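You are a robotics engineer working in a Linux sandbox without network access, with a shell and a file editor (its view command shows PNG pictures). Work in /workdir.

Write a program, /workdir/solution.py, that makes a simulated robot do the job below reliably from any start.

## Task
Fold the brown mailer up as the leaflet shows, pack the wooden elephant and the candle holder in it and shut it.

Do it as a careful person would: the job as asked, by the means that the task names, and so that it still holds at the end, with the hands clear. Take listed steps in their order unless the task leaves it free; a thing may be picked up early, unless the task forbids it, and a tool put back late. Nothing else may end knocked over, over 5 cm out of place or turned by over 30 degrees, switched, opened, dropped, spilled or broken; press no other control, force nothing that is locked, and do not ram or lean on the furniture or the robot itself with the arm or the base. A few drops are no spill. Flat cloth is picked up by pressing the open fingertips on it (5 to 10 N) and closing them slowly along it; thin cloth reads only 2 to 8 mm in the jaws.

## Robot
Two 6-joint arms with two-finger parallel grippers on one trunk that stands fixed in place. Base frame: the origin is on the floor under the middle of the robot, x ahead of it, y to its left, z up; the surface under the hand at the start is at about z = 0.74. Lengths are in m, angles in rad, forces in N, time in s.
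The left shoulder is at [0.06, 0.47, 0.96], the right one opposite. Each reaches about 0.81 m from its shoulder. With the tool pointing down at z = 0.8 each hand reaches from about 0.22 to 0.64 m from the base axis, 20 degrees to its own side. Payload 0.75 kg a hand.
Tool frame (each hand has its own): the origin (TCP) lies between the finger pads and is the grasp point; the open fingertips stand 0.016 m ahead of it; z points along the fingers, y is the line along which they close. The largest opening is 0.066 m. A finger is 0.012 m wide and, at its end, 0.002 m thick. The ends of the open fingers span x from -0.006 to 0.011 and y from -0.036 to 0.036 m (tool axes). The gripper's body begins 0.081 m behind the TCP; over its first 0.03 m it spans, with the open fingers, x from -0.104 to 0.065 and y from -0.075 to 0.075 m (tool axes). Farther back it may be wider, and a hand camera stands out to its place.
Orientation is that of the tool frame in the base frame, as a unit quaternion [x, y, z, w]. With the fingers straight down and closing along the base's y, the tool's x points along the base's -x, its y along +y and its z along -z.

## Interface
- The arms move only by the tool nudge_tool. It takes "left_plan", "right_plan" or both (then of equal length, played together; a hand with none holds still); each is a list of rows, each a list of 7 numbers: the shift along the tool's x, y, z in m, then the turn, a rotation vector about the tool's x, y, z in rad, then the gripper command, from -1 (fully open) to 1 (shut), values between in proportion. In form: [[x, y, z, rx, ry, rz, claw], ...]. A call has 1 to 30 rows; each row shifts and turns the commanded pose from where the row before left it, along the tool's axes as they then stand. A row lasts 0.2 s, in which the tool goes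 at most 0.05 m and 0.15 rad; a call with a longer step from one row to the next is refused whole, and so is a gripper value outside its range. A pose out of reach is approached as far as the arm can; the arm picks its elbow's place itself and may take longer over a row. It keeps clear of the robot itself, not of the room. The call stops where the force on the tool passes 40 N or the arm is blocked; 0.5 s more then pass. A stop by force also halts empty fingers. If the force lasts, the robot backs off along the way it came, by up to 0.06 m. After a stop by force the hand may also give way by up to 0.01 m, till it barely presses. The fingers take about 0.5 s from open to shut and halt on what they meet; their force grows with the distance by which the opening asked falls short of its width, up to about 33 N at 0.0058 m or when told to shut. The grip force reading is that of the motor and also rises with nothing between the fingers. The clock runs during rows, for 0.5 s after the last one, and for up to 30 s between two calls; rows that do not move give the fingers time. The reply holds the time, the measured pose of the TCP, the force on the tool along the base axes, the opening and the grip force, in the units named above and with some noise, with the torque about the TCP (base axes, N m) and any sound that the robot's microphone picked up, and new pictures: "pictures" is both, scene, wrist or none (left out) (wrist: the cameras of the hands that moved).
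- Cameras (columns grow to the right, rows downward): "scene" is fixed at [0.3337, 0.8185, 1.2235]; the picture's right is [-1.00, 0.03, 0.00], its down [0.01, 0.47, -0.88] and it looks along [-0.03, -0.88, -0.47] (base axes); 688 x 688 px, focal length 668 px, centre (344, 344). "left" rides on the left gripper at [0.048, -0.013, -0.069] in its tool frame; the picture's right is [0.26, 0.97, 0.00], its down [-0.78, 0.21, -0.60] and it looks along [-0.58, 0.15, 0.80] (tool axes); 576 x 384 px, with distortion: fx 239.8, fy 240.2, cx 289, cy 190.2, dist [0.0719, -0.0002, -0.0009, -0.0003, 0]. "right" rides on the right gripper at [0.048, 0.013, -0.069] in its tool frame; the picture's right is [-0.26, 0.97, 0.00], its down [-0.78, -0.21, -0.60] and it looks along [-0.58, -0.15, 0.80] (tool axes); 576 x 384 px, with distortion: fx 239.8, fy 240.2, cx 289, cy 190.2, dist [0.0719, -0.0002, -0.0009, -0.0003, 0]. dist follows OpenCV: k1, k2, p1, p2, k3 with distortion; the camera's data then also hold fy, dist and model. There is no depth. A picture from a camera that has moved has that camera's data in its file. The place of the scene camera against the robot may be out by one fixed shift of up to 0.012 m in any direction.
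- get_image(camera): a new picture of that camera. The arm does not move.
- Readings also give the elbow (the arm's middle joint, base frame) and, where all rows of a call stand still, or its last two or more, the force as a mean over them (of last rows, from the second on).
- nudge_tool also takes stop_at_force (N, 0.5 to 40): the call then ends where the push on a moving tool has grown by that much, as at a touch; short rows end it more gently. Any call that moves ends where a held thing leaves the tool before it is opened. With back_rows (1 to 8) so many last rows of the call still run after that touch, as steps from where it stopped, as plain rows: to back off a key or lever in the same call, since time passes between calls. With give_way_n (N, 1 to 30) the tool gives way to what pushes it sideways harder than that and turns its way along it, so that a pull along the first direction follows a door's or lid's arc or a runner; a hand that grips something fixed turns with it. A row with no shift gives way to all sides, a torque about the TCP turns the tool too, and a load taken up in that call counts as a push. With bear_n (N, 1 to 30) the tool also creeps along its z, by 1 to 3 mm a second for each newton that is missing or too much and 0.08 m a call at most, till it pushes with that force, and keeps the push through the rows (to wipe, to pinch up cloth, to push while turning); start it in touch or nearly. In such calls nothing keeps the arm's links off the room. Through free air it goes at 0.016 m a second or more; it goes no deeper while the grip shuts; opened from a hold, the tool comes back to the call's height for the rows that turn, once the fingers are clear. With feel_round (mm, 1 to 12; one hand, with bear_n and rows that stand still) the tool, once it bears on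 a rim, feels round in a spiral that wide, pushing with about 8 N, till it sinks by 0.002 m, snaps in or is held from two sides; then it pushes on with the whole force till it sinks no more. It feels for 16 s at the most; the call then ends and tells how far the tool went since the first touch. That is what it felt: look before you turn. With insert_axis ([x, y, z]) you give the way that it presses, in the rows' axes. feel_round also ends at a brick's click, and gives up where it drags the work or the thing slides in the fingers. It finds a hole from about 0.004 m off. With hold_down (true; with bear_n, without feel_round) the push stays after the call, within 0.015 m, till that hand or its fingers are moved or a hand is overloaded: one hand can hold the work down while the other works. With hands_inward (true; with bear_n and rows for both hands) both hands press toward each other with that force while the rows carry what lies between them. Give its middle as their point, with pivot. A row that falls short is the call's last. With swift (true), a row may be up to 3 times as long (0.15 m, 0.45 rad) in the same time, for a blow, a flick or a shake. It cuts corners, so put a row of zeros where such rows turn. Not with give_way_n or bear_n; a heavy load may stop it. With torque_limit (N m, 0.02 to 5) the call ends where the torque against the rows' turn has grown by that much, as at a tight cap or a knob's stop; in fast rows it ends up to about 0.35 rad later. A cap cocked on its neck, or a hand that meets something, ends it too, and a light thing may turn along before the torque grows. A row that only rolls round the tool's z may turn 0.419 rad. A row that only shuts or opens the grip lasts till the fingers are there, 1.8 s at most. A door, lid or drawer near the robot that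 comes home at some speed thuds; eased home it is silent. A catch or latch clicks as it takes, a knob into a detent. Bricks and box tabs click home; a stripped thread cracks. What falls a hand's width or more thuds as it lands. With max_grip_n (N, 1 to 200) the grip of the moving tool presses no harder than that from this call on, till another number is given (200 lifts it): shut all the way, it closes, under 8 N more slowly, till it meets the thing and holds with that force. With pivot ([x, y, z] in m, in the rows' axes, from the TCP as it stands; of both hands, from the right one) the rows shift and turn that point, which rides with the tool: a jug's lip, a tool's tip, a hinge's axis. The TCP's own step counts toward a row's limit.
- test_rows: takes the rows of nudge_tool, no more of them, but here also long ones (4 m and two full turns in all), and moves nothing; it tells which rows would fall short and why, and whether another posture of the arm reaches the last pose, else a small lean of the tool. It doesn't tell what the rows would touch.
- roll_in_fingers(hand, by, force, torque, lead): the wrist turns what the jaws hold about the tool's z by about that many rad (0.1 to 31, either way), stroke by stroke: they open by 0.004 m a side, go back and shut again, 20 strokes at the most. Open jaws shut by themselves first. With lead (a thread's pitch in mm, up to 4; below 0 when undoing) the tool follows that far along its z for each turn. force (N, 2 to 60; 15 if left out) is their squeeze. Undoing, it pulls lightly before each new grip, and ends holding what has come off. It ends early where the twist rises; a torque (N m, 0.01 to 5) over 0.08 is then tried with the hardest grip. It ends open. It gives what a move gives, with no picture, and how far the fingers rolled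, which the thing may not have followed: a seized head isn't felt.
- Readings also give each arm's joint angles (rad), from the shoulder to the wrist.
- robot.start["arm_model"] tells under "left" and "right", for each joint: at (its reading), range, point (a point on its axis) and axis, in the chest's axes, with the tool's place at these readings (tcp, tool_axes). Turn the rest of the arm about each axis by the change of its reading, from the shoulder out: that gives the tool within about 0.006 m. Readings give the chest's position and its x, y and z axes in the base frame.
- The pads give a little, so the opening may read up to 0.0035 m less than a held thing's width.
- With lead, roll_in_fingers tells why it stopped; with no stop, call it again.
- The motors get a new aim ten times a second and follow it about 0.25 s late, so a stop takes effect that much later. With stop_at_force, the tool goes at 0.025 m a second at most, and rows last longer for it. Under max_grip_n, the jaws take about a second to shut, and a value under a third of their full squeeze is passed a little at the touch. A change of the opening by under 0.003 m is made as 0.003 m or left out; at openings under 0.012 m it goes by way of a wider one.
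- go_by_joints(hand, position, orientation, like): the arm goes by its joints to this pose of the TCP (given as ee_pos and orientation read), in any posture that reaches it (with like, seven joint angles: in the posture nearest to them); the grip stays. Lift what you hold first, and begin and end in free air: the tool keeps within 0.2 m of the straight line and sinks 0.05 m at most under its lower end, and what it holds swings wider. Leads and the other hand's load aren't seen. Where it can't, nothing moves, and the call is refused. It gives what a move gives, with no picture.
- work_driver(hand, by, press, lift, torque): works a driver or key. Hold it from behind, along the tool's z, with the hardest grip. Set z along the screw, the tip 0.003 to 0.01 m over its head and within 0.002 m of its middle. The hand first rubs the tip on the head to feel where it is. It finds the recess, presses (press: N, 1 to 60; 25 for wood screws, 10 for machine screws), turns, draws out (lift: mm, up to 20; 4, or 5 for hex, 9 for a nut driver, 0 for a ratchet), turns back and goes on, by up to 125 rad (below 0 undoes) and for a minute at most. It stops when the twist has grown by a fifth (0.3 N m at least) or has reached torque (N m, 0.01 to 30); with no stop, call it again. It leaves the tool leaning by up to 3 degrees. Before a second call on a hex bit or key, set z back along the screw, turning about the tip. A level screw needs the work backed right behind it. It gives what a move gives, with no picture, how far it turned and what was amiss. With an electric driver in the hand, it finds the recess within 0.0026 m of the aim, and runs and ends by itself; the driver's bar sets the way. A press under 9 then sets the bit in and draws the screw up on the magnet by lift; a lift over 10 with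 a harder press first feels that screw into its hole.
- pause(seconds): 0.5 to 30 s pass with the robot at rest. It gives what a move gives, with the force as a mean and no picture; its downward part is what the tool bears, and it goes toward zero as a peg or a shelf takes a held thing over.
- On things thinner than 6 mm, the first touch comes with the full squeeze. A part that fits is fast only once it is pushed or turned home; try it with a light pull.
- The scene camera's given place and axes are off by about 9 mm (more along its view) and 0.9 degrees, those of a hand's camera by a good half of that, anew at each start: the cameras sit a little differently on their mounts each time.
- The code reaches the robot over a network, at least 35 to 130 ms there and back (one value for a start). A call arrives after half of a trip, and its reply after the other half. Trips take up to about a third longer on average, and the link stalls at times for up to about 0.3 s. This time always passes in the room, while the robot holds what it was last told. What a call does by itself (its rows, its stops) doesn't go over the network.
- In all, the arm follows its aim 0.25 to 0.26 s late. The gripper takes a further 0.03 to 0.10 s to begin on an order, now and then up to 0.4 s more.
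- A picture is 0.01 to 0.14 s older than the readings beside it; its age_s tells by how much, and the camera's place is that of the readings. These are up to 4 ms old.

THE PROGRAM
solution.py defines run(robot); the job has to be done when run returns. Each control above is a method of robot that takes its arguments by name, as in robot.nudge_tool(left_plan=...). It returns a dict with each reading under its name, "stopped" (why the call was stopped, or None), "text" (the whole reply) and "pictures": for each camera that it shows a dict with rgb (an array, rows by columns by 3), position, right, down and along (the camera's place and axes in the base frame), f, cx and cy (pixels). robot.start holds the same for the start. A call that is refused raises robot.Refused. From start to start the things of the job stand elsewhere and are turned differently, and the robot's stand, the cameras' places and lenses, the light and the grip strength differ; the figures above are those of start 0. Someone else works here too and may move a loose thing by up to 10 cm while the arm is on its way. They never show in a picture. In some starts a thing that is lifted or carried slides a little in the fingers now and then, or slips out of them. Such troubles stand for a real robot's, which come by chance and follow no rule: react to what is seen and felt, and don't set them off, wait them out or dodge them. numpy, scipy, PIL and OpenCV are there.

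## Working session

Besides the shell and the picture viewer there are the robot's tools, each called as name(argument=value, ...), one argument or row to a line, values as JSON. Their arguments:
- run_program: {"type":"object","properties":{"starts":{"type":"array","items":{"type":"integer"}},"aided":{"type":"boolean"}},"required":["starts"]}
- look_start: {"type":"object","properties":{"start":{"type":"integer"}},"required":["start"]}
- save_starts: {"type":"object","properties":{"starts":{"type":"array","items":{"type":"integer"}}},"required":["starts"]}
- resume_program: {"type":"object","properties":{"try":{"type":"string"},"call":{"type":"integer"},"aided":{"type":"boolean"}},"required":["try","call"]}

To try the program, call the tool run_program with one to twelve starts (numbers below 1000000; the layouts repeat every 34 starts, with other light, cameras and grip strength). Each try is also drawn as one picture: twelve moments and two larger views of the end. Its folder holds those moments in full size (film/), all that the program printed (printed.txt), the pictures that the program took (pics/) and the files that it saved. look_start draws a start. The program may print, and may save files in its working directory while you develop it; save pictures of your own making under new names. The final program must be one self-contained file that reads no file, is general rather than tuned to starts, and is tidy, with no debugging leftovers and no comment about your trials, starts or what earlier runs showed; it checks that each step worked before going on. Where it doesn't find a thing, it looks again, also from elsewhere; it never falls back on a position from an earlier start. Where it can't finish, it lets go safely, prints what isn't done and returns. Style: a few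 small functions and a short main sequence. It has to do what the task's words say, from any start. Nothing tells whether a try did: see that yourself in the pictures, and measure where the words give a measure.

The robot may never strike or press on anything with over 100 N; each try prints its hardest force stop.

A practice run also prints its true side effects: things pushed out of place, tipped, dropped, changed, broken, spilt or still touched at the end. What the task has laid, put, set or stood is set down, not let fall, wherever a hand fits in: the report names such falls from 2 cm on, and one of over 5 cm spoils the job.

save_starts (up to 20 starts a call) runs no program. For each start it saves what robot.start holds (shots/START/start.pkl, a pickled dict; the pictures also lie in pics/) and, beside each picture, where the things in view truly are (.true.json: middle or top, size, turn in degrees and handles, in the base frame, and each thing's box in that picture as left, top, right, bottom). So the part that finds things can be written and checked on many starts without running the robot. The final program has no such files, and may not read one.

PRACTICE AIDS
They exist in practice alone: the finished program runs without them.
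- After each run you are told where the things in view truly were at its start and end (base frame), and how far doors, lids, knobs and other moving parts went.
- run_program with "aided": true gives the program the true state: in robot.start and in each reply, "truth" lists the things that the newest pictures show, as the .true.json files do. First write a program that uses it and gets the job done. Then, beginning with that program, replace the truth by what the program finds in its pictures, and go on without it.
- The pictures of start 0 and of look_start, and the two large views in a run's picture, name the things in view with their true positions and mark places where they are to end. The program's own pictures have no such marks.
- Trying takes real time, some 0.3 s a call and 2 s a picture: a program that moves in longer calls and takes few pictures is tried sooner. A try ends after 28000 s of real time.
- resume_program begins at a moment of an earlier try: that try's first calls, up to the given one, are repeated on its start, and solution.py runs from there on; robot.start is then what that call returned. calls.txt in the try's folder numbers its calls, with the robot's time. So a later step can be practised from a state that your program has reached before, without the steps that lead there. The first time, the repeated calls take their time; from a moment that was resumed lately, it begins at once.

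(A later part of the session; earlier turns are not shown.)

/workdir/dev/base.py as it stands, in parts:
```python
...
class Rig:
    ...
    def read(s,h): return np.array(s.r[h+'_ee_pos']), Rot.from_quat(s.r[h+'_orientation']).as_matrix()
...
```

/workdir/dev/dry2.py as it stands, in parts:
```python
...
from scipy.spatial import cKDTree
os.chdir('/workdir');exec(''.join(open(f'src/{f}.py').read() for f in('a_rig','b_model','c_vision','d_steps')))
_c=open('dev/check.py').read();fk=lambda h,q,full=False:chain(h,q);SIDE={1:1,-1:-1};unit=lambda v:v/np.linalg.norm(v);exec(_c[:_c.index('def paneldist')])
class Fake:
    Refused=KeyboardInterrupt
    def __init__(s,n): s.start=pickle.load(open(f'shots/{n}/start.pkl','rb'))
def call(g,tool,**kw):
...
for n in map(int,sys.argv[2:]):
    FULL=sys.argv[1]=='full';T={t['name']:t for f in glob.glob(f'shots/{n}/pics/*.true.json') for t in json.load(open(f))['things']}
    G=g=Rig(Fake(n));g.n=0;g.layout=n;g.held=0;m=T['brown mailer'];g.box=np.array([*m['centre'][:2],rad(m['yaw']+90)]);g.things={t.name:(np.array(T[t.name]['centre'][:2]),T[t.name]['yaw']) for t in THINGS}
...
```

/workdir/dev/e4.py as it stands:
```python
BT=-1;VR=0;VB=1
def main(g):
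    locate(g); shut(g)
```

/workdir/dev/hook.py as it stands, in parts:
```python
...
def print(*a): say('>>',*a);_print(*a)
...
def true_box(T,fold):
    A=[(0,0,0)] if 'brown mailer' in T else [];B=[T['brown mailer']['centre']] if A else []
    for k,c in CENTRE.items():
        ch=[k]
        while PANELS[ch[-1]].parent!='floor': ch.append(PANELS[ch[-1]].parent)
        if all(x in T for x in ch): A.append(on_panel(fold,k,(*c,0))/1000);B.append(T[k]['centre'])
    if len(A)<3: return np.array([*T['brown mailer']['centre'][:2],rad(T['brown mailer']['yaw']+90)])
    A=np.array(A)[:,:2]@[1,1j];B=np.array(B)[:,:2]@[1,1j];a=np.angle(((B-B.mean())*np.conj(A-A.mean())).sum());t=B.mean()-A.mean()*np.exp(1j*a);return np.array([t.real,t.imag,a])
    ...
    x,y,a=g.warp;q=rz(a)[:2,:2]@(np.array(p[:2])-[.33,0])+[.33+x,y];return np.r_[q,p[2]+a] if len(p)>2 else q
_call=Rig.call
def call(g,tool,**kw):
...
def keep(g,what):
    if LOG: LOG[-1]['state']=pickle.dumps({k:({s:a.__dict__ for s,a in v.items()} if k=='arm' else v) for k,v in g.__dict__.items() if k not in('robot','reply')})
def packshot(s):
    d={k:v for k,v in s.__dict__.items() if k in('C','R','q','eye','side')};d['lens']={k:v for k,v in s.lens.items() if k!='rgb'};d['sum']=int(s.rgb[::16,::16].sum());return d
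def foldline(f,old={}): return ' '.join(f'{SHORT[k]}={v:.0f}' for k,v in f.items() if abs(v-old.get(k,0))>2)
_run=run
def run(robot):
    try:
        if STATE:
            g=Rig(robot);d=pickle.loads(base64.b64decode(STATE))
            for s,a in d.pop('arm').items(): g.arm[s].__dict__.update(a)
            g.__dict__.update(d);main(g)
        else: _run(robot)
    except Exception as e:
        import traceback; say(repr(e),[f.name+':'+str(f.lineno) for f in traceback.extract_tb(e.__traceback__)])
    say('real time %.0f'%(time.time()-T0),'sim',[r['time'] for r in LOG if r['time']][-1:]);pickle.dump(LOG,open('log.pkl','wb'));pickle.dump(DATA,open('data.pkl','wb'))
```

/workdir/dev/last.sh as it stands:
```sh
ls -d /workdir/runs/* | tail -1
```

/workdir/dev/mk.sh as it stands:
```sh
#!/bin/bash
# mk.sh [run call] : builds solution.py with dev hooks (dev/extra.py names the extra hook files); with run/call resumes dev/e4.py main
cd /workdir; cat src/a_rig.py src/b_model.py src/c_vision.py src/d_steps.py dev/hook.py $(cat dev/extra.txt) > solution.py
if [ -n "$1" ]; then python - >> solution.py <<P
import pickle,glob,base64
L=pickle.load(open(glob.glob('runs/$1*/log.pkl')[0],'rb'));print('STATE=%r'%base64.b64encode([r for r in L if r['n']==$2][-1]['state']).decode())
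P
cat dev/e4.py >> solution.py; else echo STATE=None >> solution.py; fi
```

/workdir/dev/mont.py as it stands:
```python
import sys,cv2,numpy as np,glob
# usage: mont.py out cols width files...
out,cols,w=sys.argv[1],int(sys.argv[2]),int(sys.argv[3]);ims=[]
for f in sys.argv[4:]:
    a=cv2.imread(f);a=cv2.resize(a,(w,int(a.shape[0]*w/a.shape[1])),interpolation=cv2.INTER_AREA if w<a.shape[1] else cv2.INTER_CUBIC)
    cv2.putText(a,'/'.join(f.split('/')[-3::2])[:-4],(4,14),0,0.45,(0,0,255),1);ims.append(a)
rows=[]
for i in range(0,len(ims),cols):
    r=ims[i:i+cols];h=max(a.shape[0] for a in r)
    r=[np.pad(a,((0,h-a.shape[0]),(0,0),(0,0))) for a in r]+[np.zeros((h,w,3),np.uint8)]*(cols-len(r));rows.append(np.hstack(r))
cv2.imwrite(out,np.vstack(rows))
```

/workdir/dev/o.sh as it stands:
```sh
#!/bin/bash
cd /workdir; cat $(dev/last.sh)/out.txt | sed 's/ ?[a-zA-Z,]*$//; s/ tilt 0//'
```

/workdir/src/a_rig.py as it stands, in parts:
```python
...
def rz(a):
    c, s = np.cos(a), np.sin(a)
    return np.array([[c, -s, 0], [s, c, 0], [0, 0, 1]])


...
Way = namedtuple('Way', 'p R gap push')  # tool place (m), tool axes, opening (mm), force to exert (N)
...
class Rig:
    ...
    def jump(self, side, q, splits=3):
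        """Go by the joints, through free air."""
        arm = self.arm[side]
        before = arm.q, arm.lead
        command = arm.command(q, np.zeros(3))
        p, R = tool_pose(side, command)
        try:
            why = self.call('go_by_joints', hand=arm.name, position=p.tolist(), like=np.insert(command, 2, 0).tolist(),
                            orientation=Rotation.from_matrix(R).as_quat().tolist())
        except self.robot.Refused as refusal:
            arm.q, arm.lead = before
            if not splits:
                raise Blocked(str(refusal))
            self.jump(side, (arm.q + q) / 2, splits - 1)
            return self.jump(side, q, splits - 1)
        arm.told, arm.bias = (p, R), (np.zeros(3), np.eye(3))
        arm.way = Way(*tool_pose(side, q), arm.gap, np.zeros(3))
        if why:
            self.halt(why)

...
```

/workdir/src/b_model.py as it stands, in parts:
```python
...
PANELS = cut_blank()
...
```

run_program(
  starts=[4],
  aided=true,
)

```text
start 4: the program ran to its end; ended at 71 s after 59 calls; force stops 0; side effects: none; picture: runs/068_start4/film.png
truly, at the start (base frame, m): brown mailer middle [0.252, 0.057, 0.741], turned -55.0 degrees; wooden elephant middle [0.3, 0.363, 0.748], turned 56.0 degrees; brown mailer inside top [0.255, 0.059, 0.743], turned -55.0 degrees; candle holder middle [0.284, -0.232, 0.75], turned -73.0 degrees; brown mailer right wall top middle [0.341, -0.073, 0.741], turned to 0.0 degrees (shut 90.0, open 0.0); brown mailer right inner wall middle [0.36, -0.1, 0.741], turned to 0.0 degrees (shut 90.0, open 0.0); brown mailer right outer wall middle [0.322, -0.045, 0.741], turned to -0.0 degrees (shut 90.0, open 0.0); brown mailer right front ear middle [0.245, -0.089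, 0.741], turned to -0.0 degrees (shut 90.0, open 0.0); brown mailer right back ear middle [0.39, 0.012, 0.741], turned to 0.0 degrees (shut 90.0, open 0.0); brown mailer tuck flap middle [0.467, 0.206, 0.741], turned to -0.0 degrees (shut 90.0, open 0.0); brown mailer left lid wing middle [0.339, 0.244, 0.741], turned to 0.0 degrees (shut 90.0, open 0.0); brown mailer front wall middle [0.178, 0.006, 0.741], turned to 0.0 degrees (shut 90.0, open 0.0); brown mailer back wall middle [0.325, 0.108, 0.741], turned to -0.0 degrees (shut 90.0, open 0.0); brown mailer right lid wing middle [0.458, 0.072, 0.741], turned to 0.0 degrees (shut 90.0, open 0.0); brown mailer lid middle [0.398, 0.158, 0.741], turned to -0.0 degrees (shut 90.0, open 0.0); brown mailer left back ear middle [0.258, 0.203, 0.741], turned to 0.0 degrees (shut 90.0, open 0.0)
truly, at the end (base frame, m): brown mailer middle [0.252, 0.057, 0.741], turned -55.0 degrees; wooden elephant middle [0.3, 0.363, 0.748], turned 56.0 degrees; brown mailer inside top [0.255, 0.059, 0.743], turned -55.0 degrees; candle holder middle [0.284, -0.232, 0.75], turned -73.0 degrees; brown mailer left lid wing middle [0.339, 0.244, 0.741], turned to 0.0 degrees (shut 90.0, open 0.0); brown mailer left back ear middle [0.258, 0.203, 0.741], turned to 0.0 degrees (shut 90.0, open 0.0); brown mailer lid middle [0.398, 0.158, 0.741], turned to -0.0 degrees (shut 90.0, open 0.0); brown mailer tuck flap middle [0.467, 0.206, 0.741], turned to -0.0 degrees (shut 90.0, open 0.0); brown mailer back wall middle [0.325, 0.108, 0.741], turned to -0.0 degrees (shut 90.0, open 0.0); brown mailer left wall top middle [0.162, 0.187, 0.741], turned to 0.0 degrees (shut 90.0, open 0.0); brown mailer left outer wall middle [0.181, 0.159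, 0.741], turned to -0.0 degrees (shut 90.0, open 0.0); brown mailer left inner wall middle [0.143, 0.214, 0.741], turned to 0.0 degrees (shut 90.0, open 0.0); brown mailer right inner wall middle [0.36, -0.1, 0.741], turned to 0.0 degrees (shut 90.0, open 0.0); brown mailer right front ear middle [0.245, -0.089, 0.741], turned to -0.0 degrees (shut 90.0, open 0.0); brown mailer right wall top middle [0.341, -0.073, 0.741], turned to 0.0 degrees (shut 90.0, open 0.0); brown mailer right outer wall middle [0.322, -0.045, 0.741], turned to -0.0 degrees (shut 90.0, open 0.0)
truly, parts that move: brown mailer right wall top turns from 90 (shut) to 0 (open) degrees: 0 at the start, 0 to 0 on the way, 0 at the end; brown mailer right inner wall turns from 90 (shut) to 0 (open) degrees: 0 at the start, 0 to 0 on the way, 0 at the end; brown mailer right outer wall turns from 90 (shut) to 0 (open) degrees: -0 at the start, -0 to -0 on the way, -0 at the end; brown mailer right front ear turns from 90 (shut) to 0 (open) degrees: -0 at the start, -0 to -0 on the way, -0 at the end; brown mailer right back ear turns from 90 (shut) to 0 (open) degrees: 0 at the start, 0 to 0 on the way, 0 at the end; brown mailer tuck flap turns from 90 (shut) to 0 (open) degrees: -0 at the start, -0 to -0 on the way, -0 at the end; brown mailer left lid wing turns from 90 (shut) to 0 (open) degrees: 0 at the start, 0 to 0 on the way, 0 at the end; brown mailer front wall turns from 90 (shut) to 0 (open) degrees: 0 at the start, 0 to 0 on the way, 0 at the end
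```

```bash
cd /workdir; dev/o.sh | cut -c1-220
```

```text
cal 17 [1.  1.  0.6 0.4 0.7 0.3 0.5 0.5 1.  0.7 0.9 1.1 0.5 0.9 0.4 1.  0.5] [0.2516 0.057  0.6045] [0.0013 0.0005 0.009 ] [-2.4 -0.4  0.2  4.5  1.7 -0.8] [-1.5 -0.2 -0.1  4.5 -0.1 -1. ]
PicklingError("Can't pickle <class '<run_path>.Way'>: import of module '<run_path>' failed") ['run:1023', 'run:960', 'survey:1087', 'keep:1012']
real time 102 sim [70.8]
```

```bash
cd /workdir; python - <<'E'
p='dev/hook.py';s=open(p).read()
s=s.replace("{s:a.__dict__ for s,a in v.items()}","{s:dict(a.__dict__,way=tuple(a.way)) for s,a in v.items()}")
s=s.replace("g.arm[s].__dict__.update(a)","g.arm[s].__dict__.update(a,way=Way(*a['way']))")
open(p,'w').write(s)
E
dev/mk.sh
```

```text
(no output)
```

run_program(
  starts=[4],
  aided=true,
)

```text
start 4: the program ran to its end; ended at 1514 s after 1005 calls; force stops 0; side effects: none; picture: runs/069_start4/film.png
truly, at the start (base frame, m): brown mailer middle [0.252, 0.057, 0.741], turned -55.0 degrees; wooden elephant middle [0.3, 0.363, 0.748], turned 56.0 degrees; brown mailer inside top [0.255, 0.059, 0.743], turned -55.0 degrees; candle holder middle [0.284, -0.232, 0.75], turned -73.0 degrees; brown mailer right wall top middle [0.341, -0.073, 0.741], turned to 0.0 degrees (shut 90.0, open 0.0); brown mailer right inner wall middle [0.36, -0.1, 0.741], turned to 0.0 degrees (shut 90.0, open 0.0); brown mailer right outer wall middle [0.322, -0.045, 0.741], turned to -0.0 degrees (shut 90.0, open 0.0); brown mailer right front ear middle [0.245, -0.089, 0.741], turned to -0.0 degrees (shut 90.0, open 0.0); brown mailer right back ear middle [0.39, 0.012, 0.741], turned to 0.0 degrees (shut 90.0, open 0.0); brown mailer tuck flap middle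 [0.467, 0.206, 0.741], turned to -0.0 degrees (shut 90.0, open 0.0); brown mailer left lid wing middle [0.339, 0.244, 0.741], turned to 0.0 degrees (shut 90.0, open 0.0); brown mailer front wall middle [0.178, 0.006, 0.741], turned to 0.0 degrees (shut 90.0, open 0.0); brown mailer back wall middle [0.325, 0.108, 0.741], turned to -0.0 degrees (shut 90.0, open 0.0); brown mailer right lid wing middle [0.458, 0.072, 0.741], turned to 0.0 degrees (shut 90.0, open 0.0); brown mailer lid middle [0.398, 0.158, 0.741], turned to -0.0 degrees (shut 90.0, open 0.0); brown mailer left back ear middle [0.258, 0.203, 0.741], turned to 0.0 degrees (shut 90.0, open 0.0)
truly, at the end (base frame, m): brown mailer middle [0.453, -0.031, 0.741], turned -92.0 degrees; wooden elephant middle [0.457, 0.009, 0.751], turned -1.0 degrees; candle holder middle [0.458, -0.066, 0.753], turned 67.0 degrees; brown mailer right lid wing middle [0.446, -0.114, 0.817], turned to 88.1 degrees (shut 90.0, open 0.0); brown mailer right wall top middle [0.449, -0.122, 0.803], turned to 87.3 degrees (shut 90.0, open 0.0); brown mailer tuck flap middle [0.39, -0.029, 0.858], turned to 53.5 degrees (shut 90.0, open 0.0); brown mailer right outer wall middle [0.449, -0.125, 0.772], turned to 89.6 degrees (shut 90.0, open 0.0); brown mailer right inner wall middle [0.449, -0.118, 0.773], turned to 92.1 degrees (shut 90.0, open 0.0); brown mailer left lid wing middle [0.453, 0.05, 0.817], turned to 92.0 degrees (shut 90.0, open 0.0); brown mailer left wall top middle [0.456, 0.059, 0.803], turned to 86.6 degrees (shut 90.0, open 0.0); brown mailer lid middle [0.463, -0.032, 0.835], turned to 54.6 degrees (shut 90.0, open 0.0); brown mailer left outer wall middle [0.456, 0.062, 0.772], turned to 89.6 degrees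 (shut 90.0, open 0.0); brown mailer left inner wall middle [0.456, 0.055, 0.773], turned to 92.7 degrees (shut 90.0, open 0.0); brown mailer front wall middle [0.394, -0.029, 0.772], turned to 91.0 degrees (shut 90.0, open 0.0); brown mailer back wall middle [0.511, -0.034, 0.772], turned to 91.2 degrees (shut 90.0, open 0.0)
truly, parts that move: brown mailer right wall top turns from 90 (shut) to 0 (open) degrees: 0 at the start, -0.3 to 98.6 on the way, 87.3 at the end; brown mailer right inner wall turns from 90 (shut) to 0 (open) degrees: 0 at the start, 0 to 110.5 on the way, 92.1 at the end; brown mailer right outer wall turns from 90 (shut) to 0 (open) degrees: -0 at the start, -0 to 90.5 on the way, 89.6 at the end; brown mailer right front ear turns from 90 (shut) to 0 (open) degrees: -0 at the start, -0 to 146.5 on the way, 89.5 at the end; brown mailer right back ear turns from 90 (shut) to 0 (open) degrees: 0 at the start, -46.5 to 172 on the way, 89.5 at the end; brown mailer tuck flap turns from 90 (shut) to 0 (open) degrees: -0 at the start, -0 to 120.6 on the way, 53.5 at the end; brown mailer left lid wing turns from 90 (shut) to 0 (open) degrees: 0 at the start, -18.5 to 157 on the way, 92 at the end; brown mailer front wall turns from 90 (shut) to 0 (open) degrees: 0 at the start, 0 to 94.6 on the way, 91 at the end
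Not done: shut the lid, and all that follows it.
```

```bash
cd /workdir; dev/o.sh | cut -c1-220
```

```text
cal 17 [0.9 1.1 0.5 0.5 0.7 0.3 0.6 0.3 1.  0.4 0.8 0.5 0.7 0.7 0.6 0.7 0.6] [0.2516 0.057  0.6045] [ 0.0006 -0.0003  0.0093] [-2.3 -0.4  0.1  4.5  1.7 -0.7] [-1.5 -0.4  0.2  4.5 -0.1 -1.1]
#89 look [251.7  55.9  35.2]  
#120 look [251.7  55.9  35.2]  
#150 look [261.9  -4.2   8.2]  
#180 look [258.   -2.7   3.5]  
#210 look [257.8  -2.    2.7]  
#239 look [259.   -1.    2.7]  lw=19
#271 look [258.9  -0.9   2.6]  B=47
#301 look [314.4  -0.6   1.1]  B=44
#308 crease_back:627 |l e[15 -5 25] F[ 9  3 22] w0  || B=142 lbe=-8 rbe=-8
#331 look [314.6  -0.1   1.1]  B=88 lbe=-21 rbe=-21
#361 look [372.6   0.5   0.2]  B=86
#391 look [373.6   1.3   0.9]  lfe=24
#428 look [375.7   4.    0.5]  F=53 lfe=28
#442 look [386.9   2.4   0.6]  F=83
#459 look [386.8   2.6   0.7]  B=75 rbe=101
#476 look [386.8   2.6   0.8]  rfe=86
#495 look [391.3   3.2  -0.6]  F=53
#509 look [398.5   3.6  -1.2]  F=86
#526 look [398.4   3.6  -1.1]  B=65 lbe=101
#543 look [398.3   3.5  -1.1]  lfe=88
#558 look [396.4   4.6  -0.2]  B=89 lw=-2
#577 look [394.7   2.2  -0.9]  B=85 lbe=97 lo=50
#582 roll_side:739 |l e[-2 -1  0] F[ 2 -5  0] w37 stopped in row 2 (left hand): the held thing left the tool; the commanded pose is now the measured one || li=54
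#584 roll_side:741 |l e[-1  4 -1] F[ 2 -4 -1] w17 stopped in row 4 (left hand): the held thing left the tool; the commanded pose is now the measured one || lbe=90 lt=70 li=107
#588 roll_side:745 |l e[0 2 1] F[-7 11 20] w9 heard: click, click || lt=80 li=100
#603 look [396.5   1.7  -1.7]  B=88 lt=87 li=93
#623 look [396.4   1.7  -1.7]  lbe=90 lo=90
#638 look [395.6   1.8  -1.9]  
#657 look [396.5   2.9  -1.7]  ro=50
#663 roll_side:741 |r e[-3  1  1] F[0 0 1] w14 stopped in row 4 (right hand): the held thing left the tool; the commanded pose is now the measured one || rbe=90 rt=71 ri=103
#667 roll_side:745 |r e[-1  1  1] F[-8 -8 18] w9 heard: click, click || rt=80 ri=100
#682 look [398.    3.7  -1. ]  rfe=90 ro=90 rt=87 ri=92
   candle holder [ -84. -455.]
#703 look [398.    3.8  -1. ]  rbe=90
#735 look [397.1   2.1  -0.5]  
   candle holder [  2. -31.]
   wooden elephant [-87. 447.]
#769 look [397.1   2.1  -0.5]  
   wooden elephant [-1. 36.]
#785 look [373.4   1.9  -0.2]  
#804 look [373.    4.7   0.1]  rw=88
#824 look [372.9   4.7   0.1]  
#839 look [372.8  -3.3   0.5]  
#858 look [373.8  -5.3  -0. ]  tk=62
#877 look [373.7  -6.5  -0.3] tilt 1 lw=92
#897 look [373.3  -5.6  -0.4]  
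#924 look [374.8 -10.9   0.5]  lid=54 tk=57
#951 look [400.8 -18.4  -0. ]  tk=54
#978 look [428.6 -23.9  -1.1]  
#1005 look [453.5 -30.6  -1.8]  
>> Not done: shut the lid, and all that follows it.
real time 3249 sim [1513.6]
```

```bash
cd /workdir; R=runs/069_start4; grep -n -A30 '^#897' $R/all.txt | grep -E 'shut|look' | cut -c1-200; grep -E '^#(9[0-9]|1[0-9][0-9]) slide' $R/all.txt | cut -c1-200; python - <<'E'
import pickle,collections
L=pickle.load(open('/workdir/runs/069_start4/log.pkl','rb'));t=0;c=collections.Counter();n=collections.Counter()
for r in L:
    if r['time']: k=r['tag'].split(':')[0];c[k]+=r['time']-t;n[k]+=1;t=r['time']
print([(k,round(v),n[k]) for k,v in c.most_common()])
E
ls $R/pics | grep -c png; ls -la --time-style=full-iso $R/pics | awk '{print $7,$9}' | grep png | sed -n '1p;20,30p;$p'
```

```text
757:#897 look [373.3  -5.6  -0.4]  
758-#898 shut:875  || 
759-#899 shut:875  || 
760-#900 shut:876 |l e[1 2 1] F[ 14 -11   1] w50  || lid=4 tk=85
761-#901 shut:877 |l e[-1  1  1] F[ 1 -2  6] w39  || lid=64 tk=121
762-#902 shut:878 |l e[ 0  3 -3] F[-4  6  3] w66  || lid=72 tk=73
763-#903 shut:879 |l e[1 2 3] F[-7 13 17] w66  || F=91 lid=87 tk=48
764-#904 shut:880  || tk=43
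765-#905 shut:881 |l e[1 2 1] F[-1  2 -6] w66  || lid=54 tk=57
766-#906 shut:882  || 
767-#907 shut:883  || 
780-#924 look [374.8 -10.9   0.5]  lid=54 tk=57
781-#925 shut:875  || 
782-#926 shut:875  || 
783-#927 shut:876 |l e[-1  1  2] F[ 4 -7  0] w62  || lid=61 tk=66
784-#928 shut:877 |l e[-2  3 -3] F[ 0 -3  3] w39  || lid=73
785-#929 shut:878 |l e[-1  3 -6] F[-3  7  1] w66  || lid=79
786-#930 shut:879 |l e[1 3 3] F[-8 12 18] w66  || lid=87 tk=44
787-#931 shut:880  || tk=38
#122 slide:494  || 
#123 slide:494  || 
#124 slide:494 |l e[ 0 -1  0] F[0 1 3] w0  || 
#125 slide:494  || 
#126 slide:494  || 
#127 slide:494 |r e[0 1 0] F[-3 -5  2] w0  || 
#128 slide:495 |l e[0 0 2] F[-3  8 26] w0 |r e[-1  1  3] F[ 2  2 18] w0  || 
#129 slide:502 |l e[-3 -1  2] F[-8 14 21] w0 |r e[ 6 -4  2] F[9 8 7] w0  || 
#130 slide:503 |l e[-1  0  0] F[-1  1 -7] w0 |r e[-1 -1  1] F[-1 -1 -6] w0  || 
#131 slide:504  || 
#132 slide:504  || 
#151 slide:494  || 
#152 slide:494  || 
#153 slide:494 |l e[ 0 -1  0] F[-4  6  2] w0  || 
#154 slide:494  || 
#155 slide:494  || 
#156 slide:494 |r e[0 1 0] F[-5 -7  2] w0  || 
#157 slide:495 |l e[-1  0  2] F[ 1  1 16] w0 |r e[0 0 3] F[ 0  0 21] w0  || 
#158 slide:502 |l e[-8  1  2] F[-13  10  22] w0 |r e[3 0 2] F[10  5  4] w0  || 
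#159 slide:503 |l e[0 2 1] F[-1  0 -7] w0 |r e[-1  0  0] F[ 0 -1 -6] w0  || 
#160 slide:504  || 
#161 slide:504  || 
#181 slide:494  || 
#182 slide:494  || 
#183 slide:494 |l e[ 1 -3  0] F[1 1 2] w0  || 
#184 slide:494  || 
#185 slide:494  || 
#186 slide:494 |r e[-1  1  0] F[-5 -7  2] w0  || 
#187 slide:495 |l e[ 0 -1  2] F[ 2 -1 19] w0 |r e[0 2 3] F[ 1  1 18] w0  || 
#188 slide:502 |l e[-5  0  2] F[-8  4 17] w0 |r e[4 1 3] F[9 7 2] w0  || 
#189 slide:503 |l e[0 1 0] F[-1  1 -6] w0 |r e[-2  0 -3] F[ 0 -1 -6] w0  || 
#190 slide:504  || 
#191 slide:504  || 
[('views', 612, 573), ('shut', 96, 40), ('slide', 94, 55), ('fold_ear', 92, 28), ('survey_shots', 71, 59), ('roll_side', 67, 31), ('pinned', 57, 29), ('pick', 51, 20), ('hold_front', 51, 28), ('raise_side', 48, 20), ('fold_wing', 48, 18), ('raise_front', 32, 13), ('raise_back', 30, 8), ('pack', 28, 12), ('prise', 28, 11), ('crease_back', 28, 7), ('fold_tuck', 23, 9), ('let_go', 22, 10), ('square_back', 18, 6), ('set_aside', 16, 8), ('spot_thing', 4, 8), ('search', 0, 12)]
204
00:00:00.000000000 000_left.png
00:00:00.000000000 062_right.png
00:00:00.000000000 065_right.png
00:00:00.000000000 069_right.png
00:00:00.000000000 071_scene.png
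00:00:00.000000000 072_scene.png
00:00:00.000000000 078_right.png
00:00:00.000000000 091_left.png
00:00:00.000000000 094_left.png
00:00:00.000000000 1007_left.png
00:00:00.000000000 100_right.png
00:00:00.000000000 1010_left.png
00:00:00.000000000 993_scene.png
```

View /workdir/runs/069_start4/film.png

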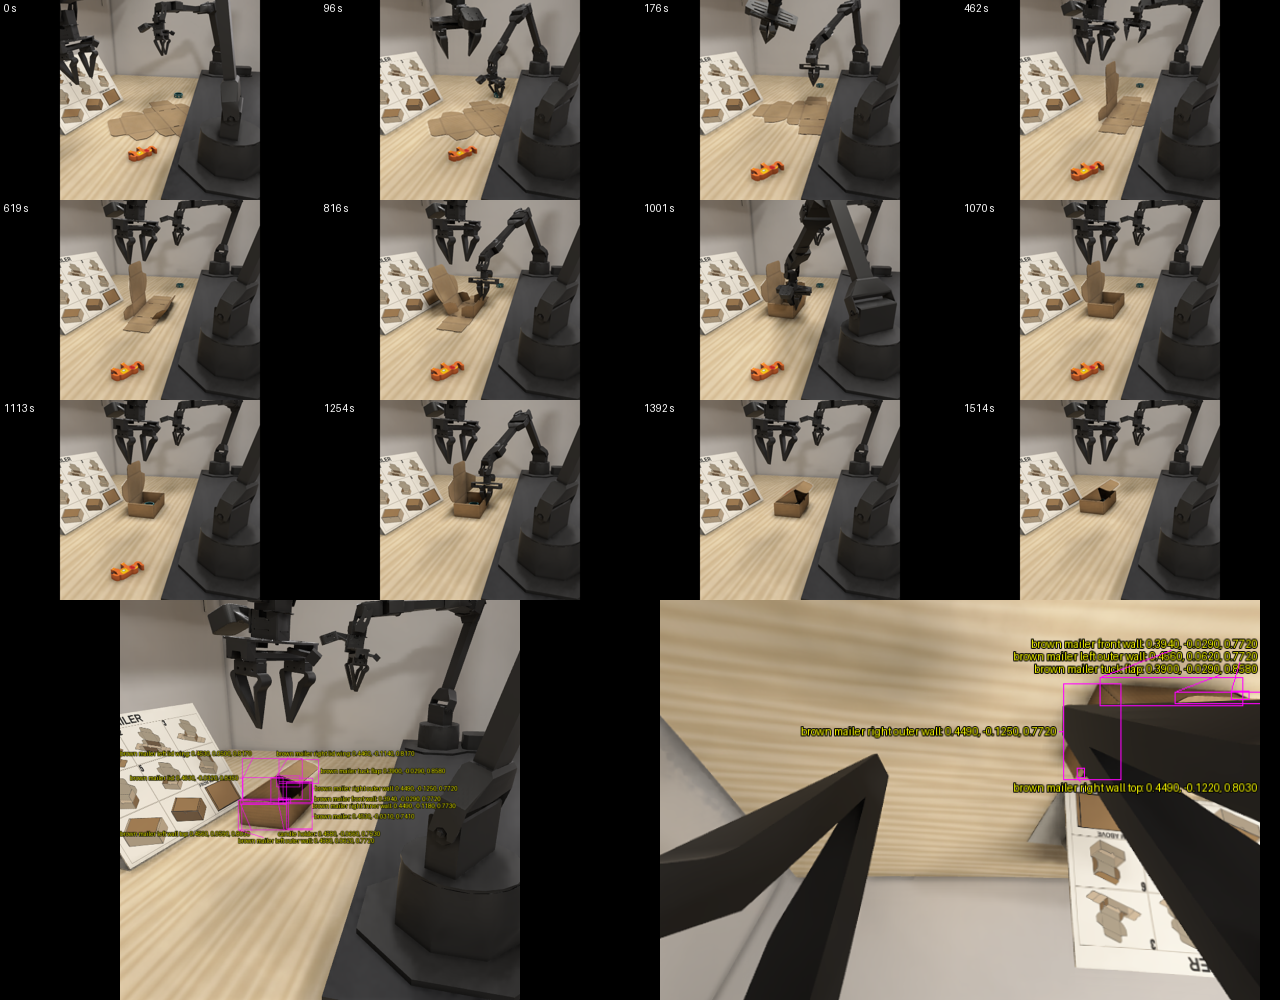

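```bash
cd /workdir; cat > dev/data.py <<'E'
# loads a run's data.pkl and attaches the pictures
import sys,os,pickle,json,glob,numpy as np
os.chdir('/workdir');exec(''.join(open(f'src/{f}.py').read() for f in('a_rig','b_model','c_vision','d_steps')))
np.set_printoptions(precision=2,suppress=True,linewidth=200)
_h=open('dev/hook.py').read();exec(_h[_h.index('SHORT='):_h.index('_call=Rig')]);exec(_h[_h.index('def foldline'):_h.index('_run=run')])
def load(run):
    d=glob.glob(f'runs/{run}*')[0];D=pickle.load(open(d+'/data.pkl','rb'));c=f'/tmp/{run}.idx'
    if not os.path.exists(c): pickle.dump({int(cv2.imread(f)[::16,::16].sum()):f for f in glob.glob(d+'/pics/*.png')},open(c,'wb'))
    idx=pickle.load(open(c,'rb'))
    for e in D:
        for s in e['shots']: s['file']=idx.get(s['sum'])
    return D
E
python - <<'E'
exec(open('/workdir/dev/data.py').read())
D=load('069');L={e['n']:e for e in D if e['kind']=='look'}
print([ (n,len(e['shots'])) for n,e in L.items()]);print(sum(s['file'] is None for e in D for s in e['shots']))
fs=[s['file'] for n in(239,331,428) for s in L[n]['shots'][:4]]
os.system('python dev/mont.py pics/a.png 4 400 '+' '.join(fs+[s['file'] for n in(459,577,657,804) for s in L[n]['shots'][:2]]))
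E
```

```text
[(89, 5), (120, 5), (150, 5), (180, 5), (210, 5), (239, 5), (271, 5), (301, 5), (331, 5), (361, 5), (391, 5), (428, 5), (442, 3), (459, 3), (476, 3), (495, 5), (509, 3), (526, 3), (543, 3), (558, 3), (577, 3), (603, 3), (623, 5), (638, 3), (657, 3), (682, 3), (703, 5), (735, 5), (769, 5), (785, 3), (804, 3), (824, 5), (839, 3), (858, 3), (877, 3), (897, 5), (924, 5), (951, 5), (978, 5), (1005, 5)]
0
```

View /workdir/pics/a.png

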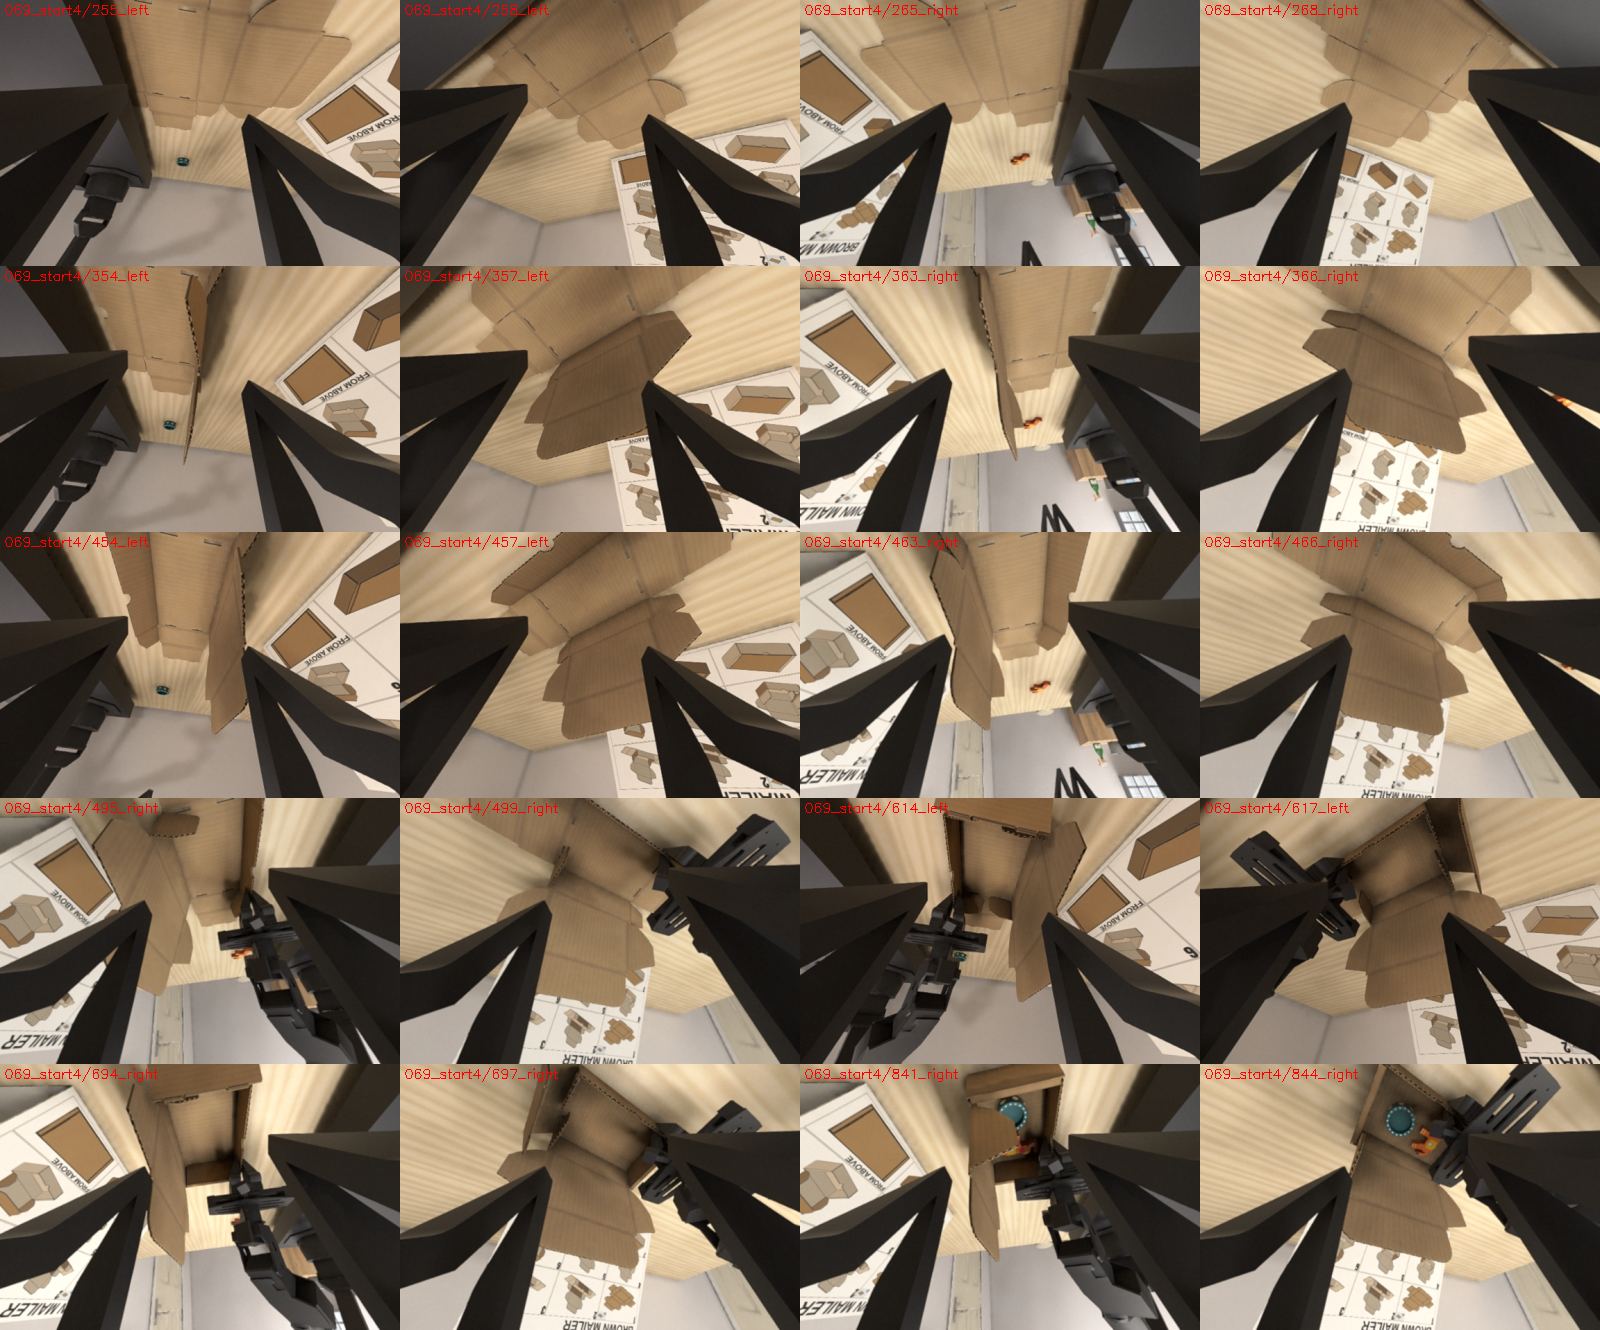

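```bash
cd /workdir; python - <<'E'
import cv2,numpy as np
fs=['runs/069_start4/pics/%s.png'%n for n in('357_left','499_right','694_right')]+['shots/%d/pics/000_%s.png'%(n,h) for n,h in((1,'left'),(9,'right'),(17,'left'),(22,'right'),(30,'left'))]
rows=[]
for f in fs:
    im=cv2.imread(f);a=np.log(cv2.GaussianBlur(im.astype('f'),(0,0),1)+4)
    c1=a[...,2]-a[...,1];c2=a[...,2]-a[...,0]
    v=lambda c,lo,hi:cv2.applyColorMap(np.clip((c-lo)/(hi-lo)*255,0,255).astype('u1'),cv2.COLORMAP_TURBO)
    rows.append(cv2.resize(np.hstack([im,v(c1,0,.4)]),None,fx=.6,fy=.6,interpolation=cv2.INTER_AREA))
cv2.imwrite('pics/a.png',np.hstack([np.vstack(rows[:4]),np.vstack(rows[4:])]))
E
```

```text
(no output)
```

View /workdir/pics/a.png

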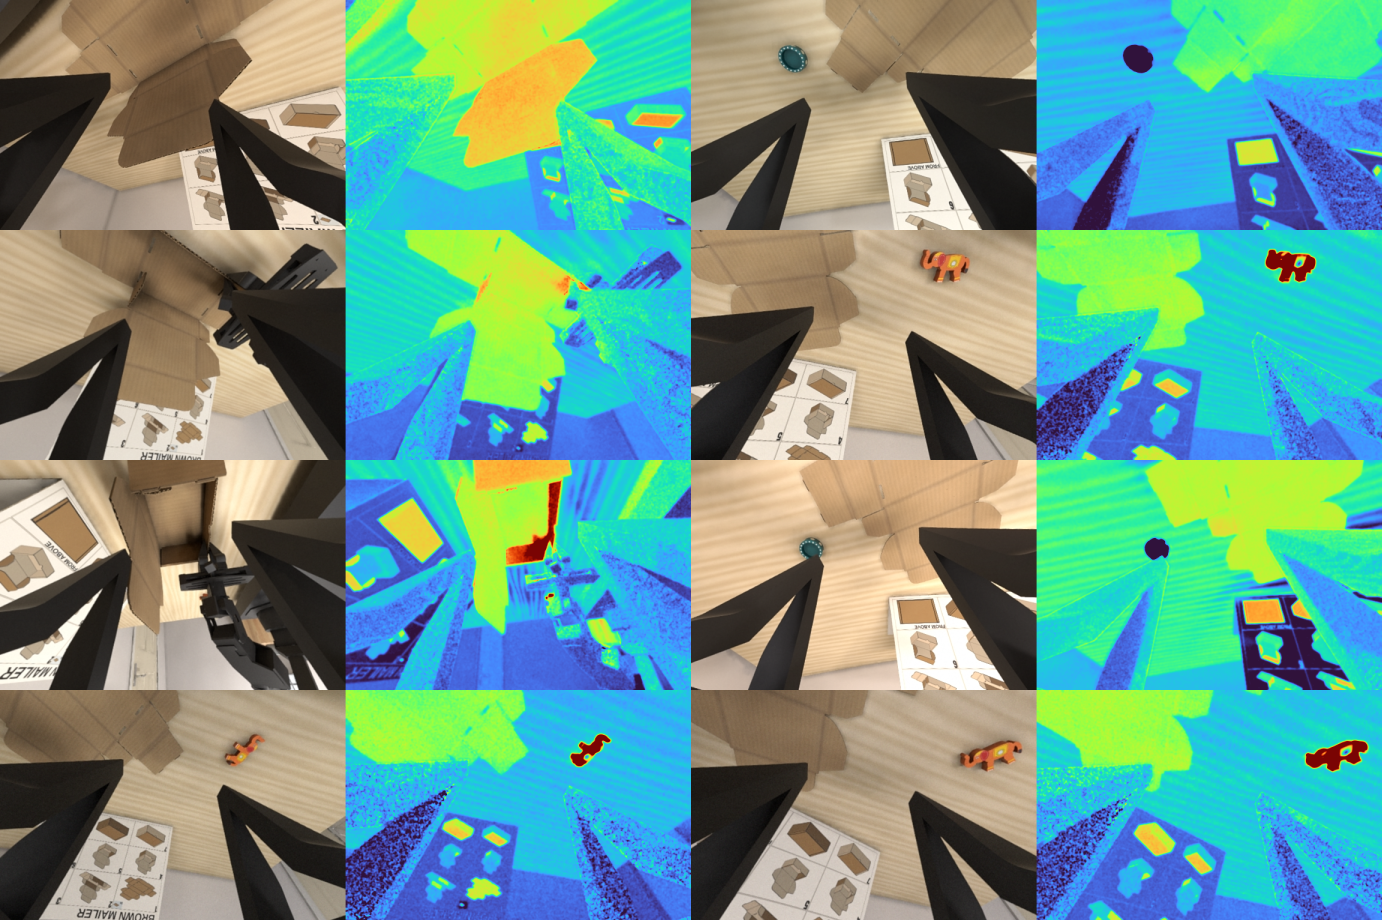

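```bash
cd /workdir; python - <<'E'
exec(open('/workdir/dev/data.py').read())
rows=[];crops=[]
for n in range(40):
  S=pickle.load(open(f'shots/{n}/start.pkl','rb'));T={t['name'].replace('brown mailer ',''):t for f in glob.glob(f'shots/{n}/pics/*.true.json') for t in json.load(open(f))['things']}
  box=true_box(T,{})
  for cam,c in S['pictures'].items():
    im=c['rgb'];h,w=im.shape[:2];a=np.log(cv2.GaussianBlur(im.astype('f'),(0,0),1)+4);X=np.stack([a[...,0]-a[...,1],a[...,1]-a[...,2],a[...,1]],-1)
    j,i=np.meshgrid(np.arange(w),np.arange(h));d=((j-c['cx'])/c['f'])[...,None]*c['right']+((i-c['cy'])/c['f'])[...,None]*c['down']+c['along'];C=np.array(c['position']);P=C+d*((.742-C[2])/d[...,2])[...,None]
    uv=((P[...,:2]-box[:2])@rz(box[2])[:2,:2])*1000;m=np.zeros((1000,1000),'u1')
    for p in PANELS.values(): cv2.fillPoly(m,[(p.outline+500).astype('i4')],1)
    m=cv2.morphologyEx(m,cv2.MORPH_CLOSE,np.ones((9,9)));D=cv2.distanceTransform(m,2,3)-cv2.distanceTransform(1-m,2,3);k=np.clip(uv+500,0,999).astype(int);D=D[k[...,1],k[...,0]]
    ok=(d[...,2]<0)&(P[...,0]>.22)&(P[...,0]<.5)&(abs(P[...,1])<.45)&(im.max(2)>.5*np.percentile(im.max(2),75))
    A=X[ok&(D>22)];B=X[ok&(D<-22)]
    if len(A)>500 and len(B)>500:
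        mB=np.median(B,0);B=B[abs(B[:,0]-mB[0])<.06];Cv=np.cov(B.T)
        rows.append([cam=='scene',*mB,*(np.median(A,0)-mB),B[:,0].std(),Cv[0,1]/Cv[1,1],np.median(abs(A[:,0]-np.median(A[:,0])))*1.5])
    if cam=='scene':
        for t in json.load(open(f'shots/{n}/pics/000_scene.true.json'))['things']:
            if t['name'] in('wooden elephant','candle holder') and n%2: b=t['box'];crops.append(cv2.resize(im[max(0,b[1]-4):b[3]+4,max(0,b[0]-4):b[2]+4,::-1],(90,70)))
rows=np.array(rows);np.set_printoptions(precision=3)
for s in(0,1): print((rows[:,0]==s).sum());print(np.percentile(rows[rows[:,0]==s,1:],[0,10,50,90,100],axis=0))
while len(crops)%13: crops.append(crops[0]*0)
cv2.imwrite('pics/a.png',np.vstack([np.hstack(crops[i:i+13]) for i in range(0,len(crops),13)]))
E
```

```text
80
[[ 0.004  0.138  4.945  0.06   0.065 -0.442  0.008  0.07   0.003]
 [ 0.063  0.16   5.068  0.063  0.074 -0.395  0.009  0.165  0.004]
 [ 0.102  0.185  5.181  0.069  0.087 -0.241  0.01   0.395  0.007]
 [ 0.132  0.222  5.279  0.084  0.1   -0.105  0.012  0.501  0.01 ]
 [ 0.152  0.268  5.321  0.089  0.107 -0.003  0.015  0.619  0.014]]
40
[[ 0.007  0.114  5.049  0.061  0.072 -0.483  0.009  0.062  0.004]
 [ 0.076  0.154  5.081  0.064  0.079 -0.39   0.009  0.155  0.006]
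 [ 0.097  0.186  5.2    0.071  0.086 -0.279  0.011  0.272  0.008]
 [ 0.126  0.214  5.279  0.08   0.092 -0.21   0.011  0.347  0.011]
 [ 0.149  0.231  5.321  0.083  0.098 -0.176  0.013  0.394  0.012]]
```

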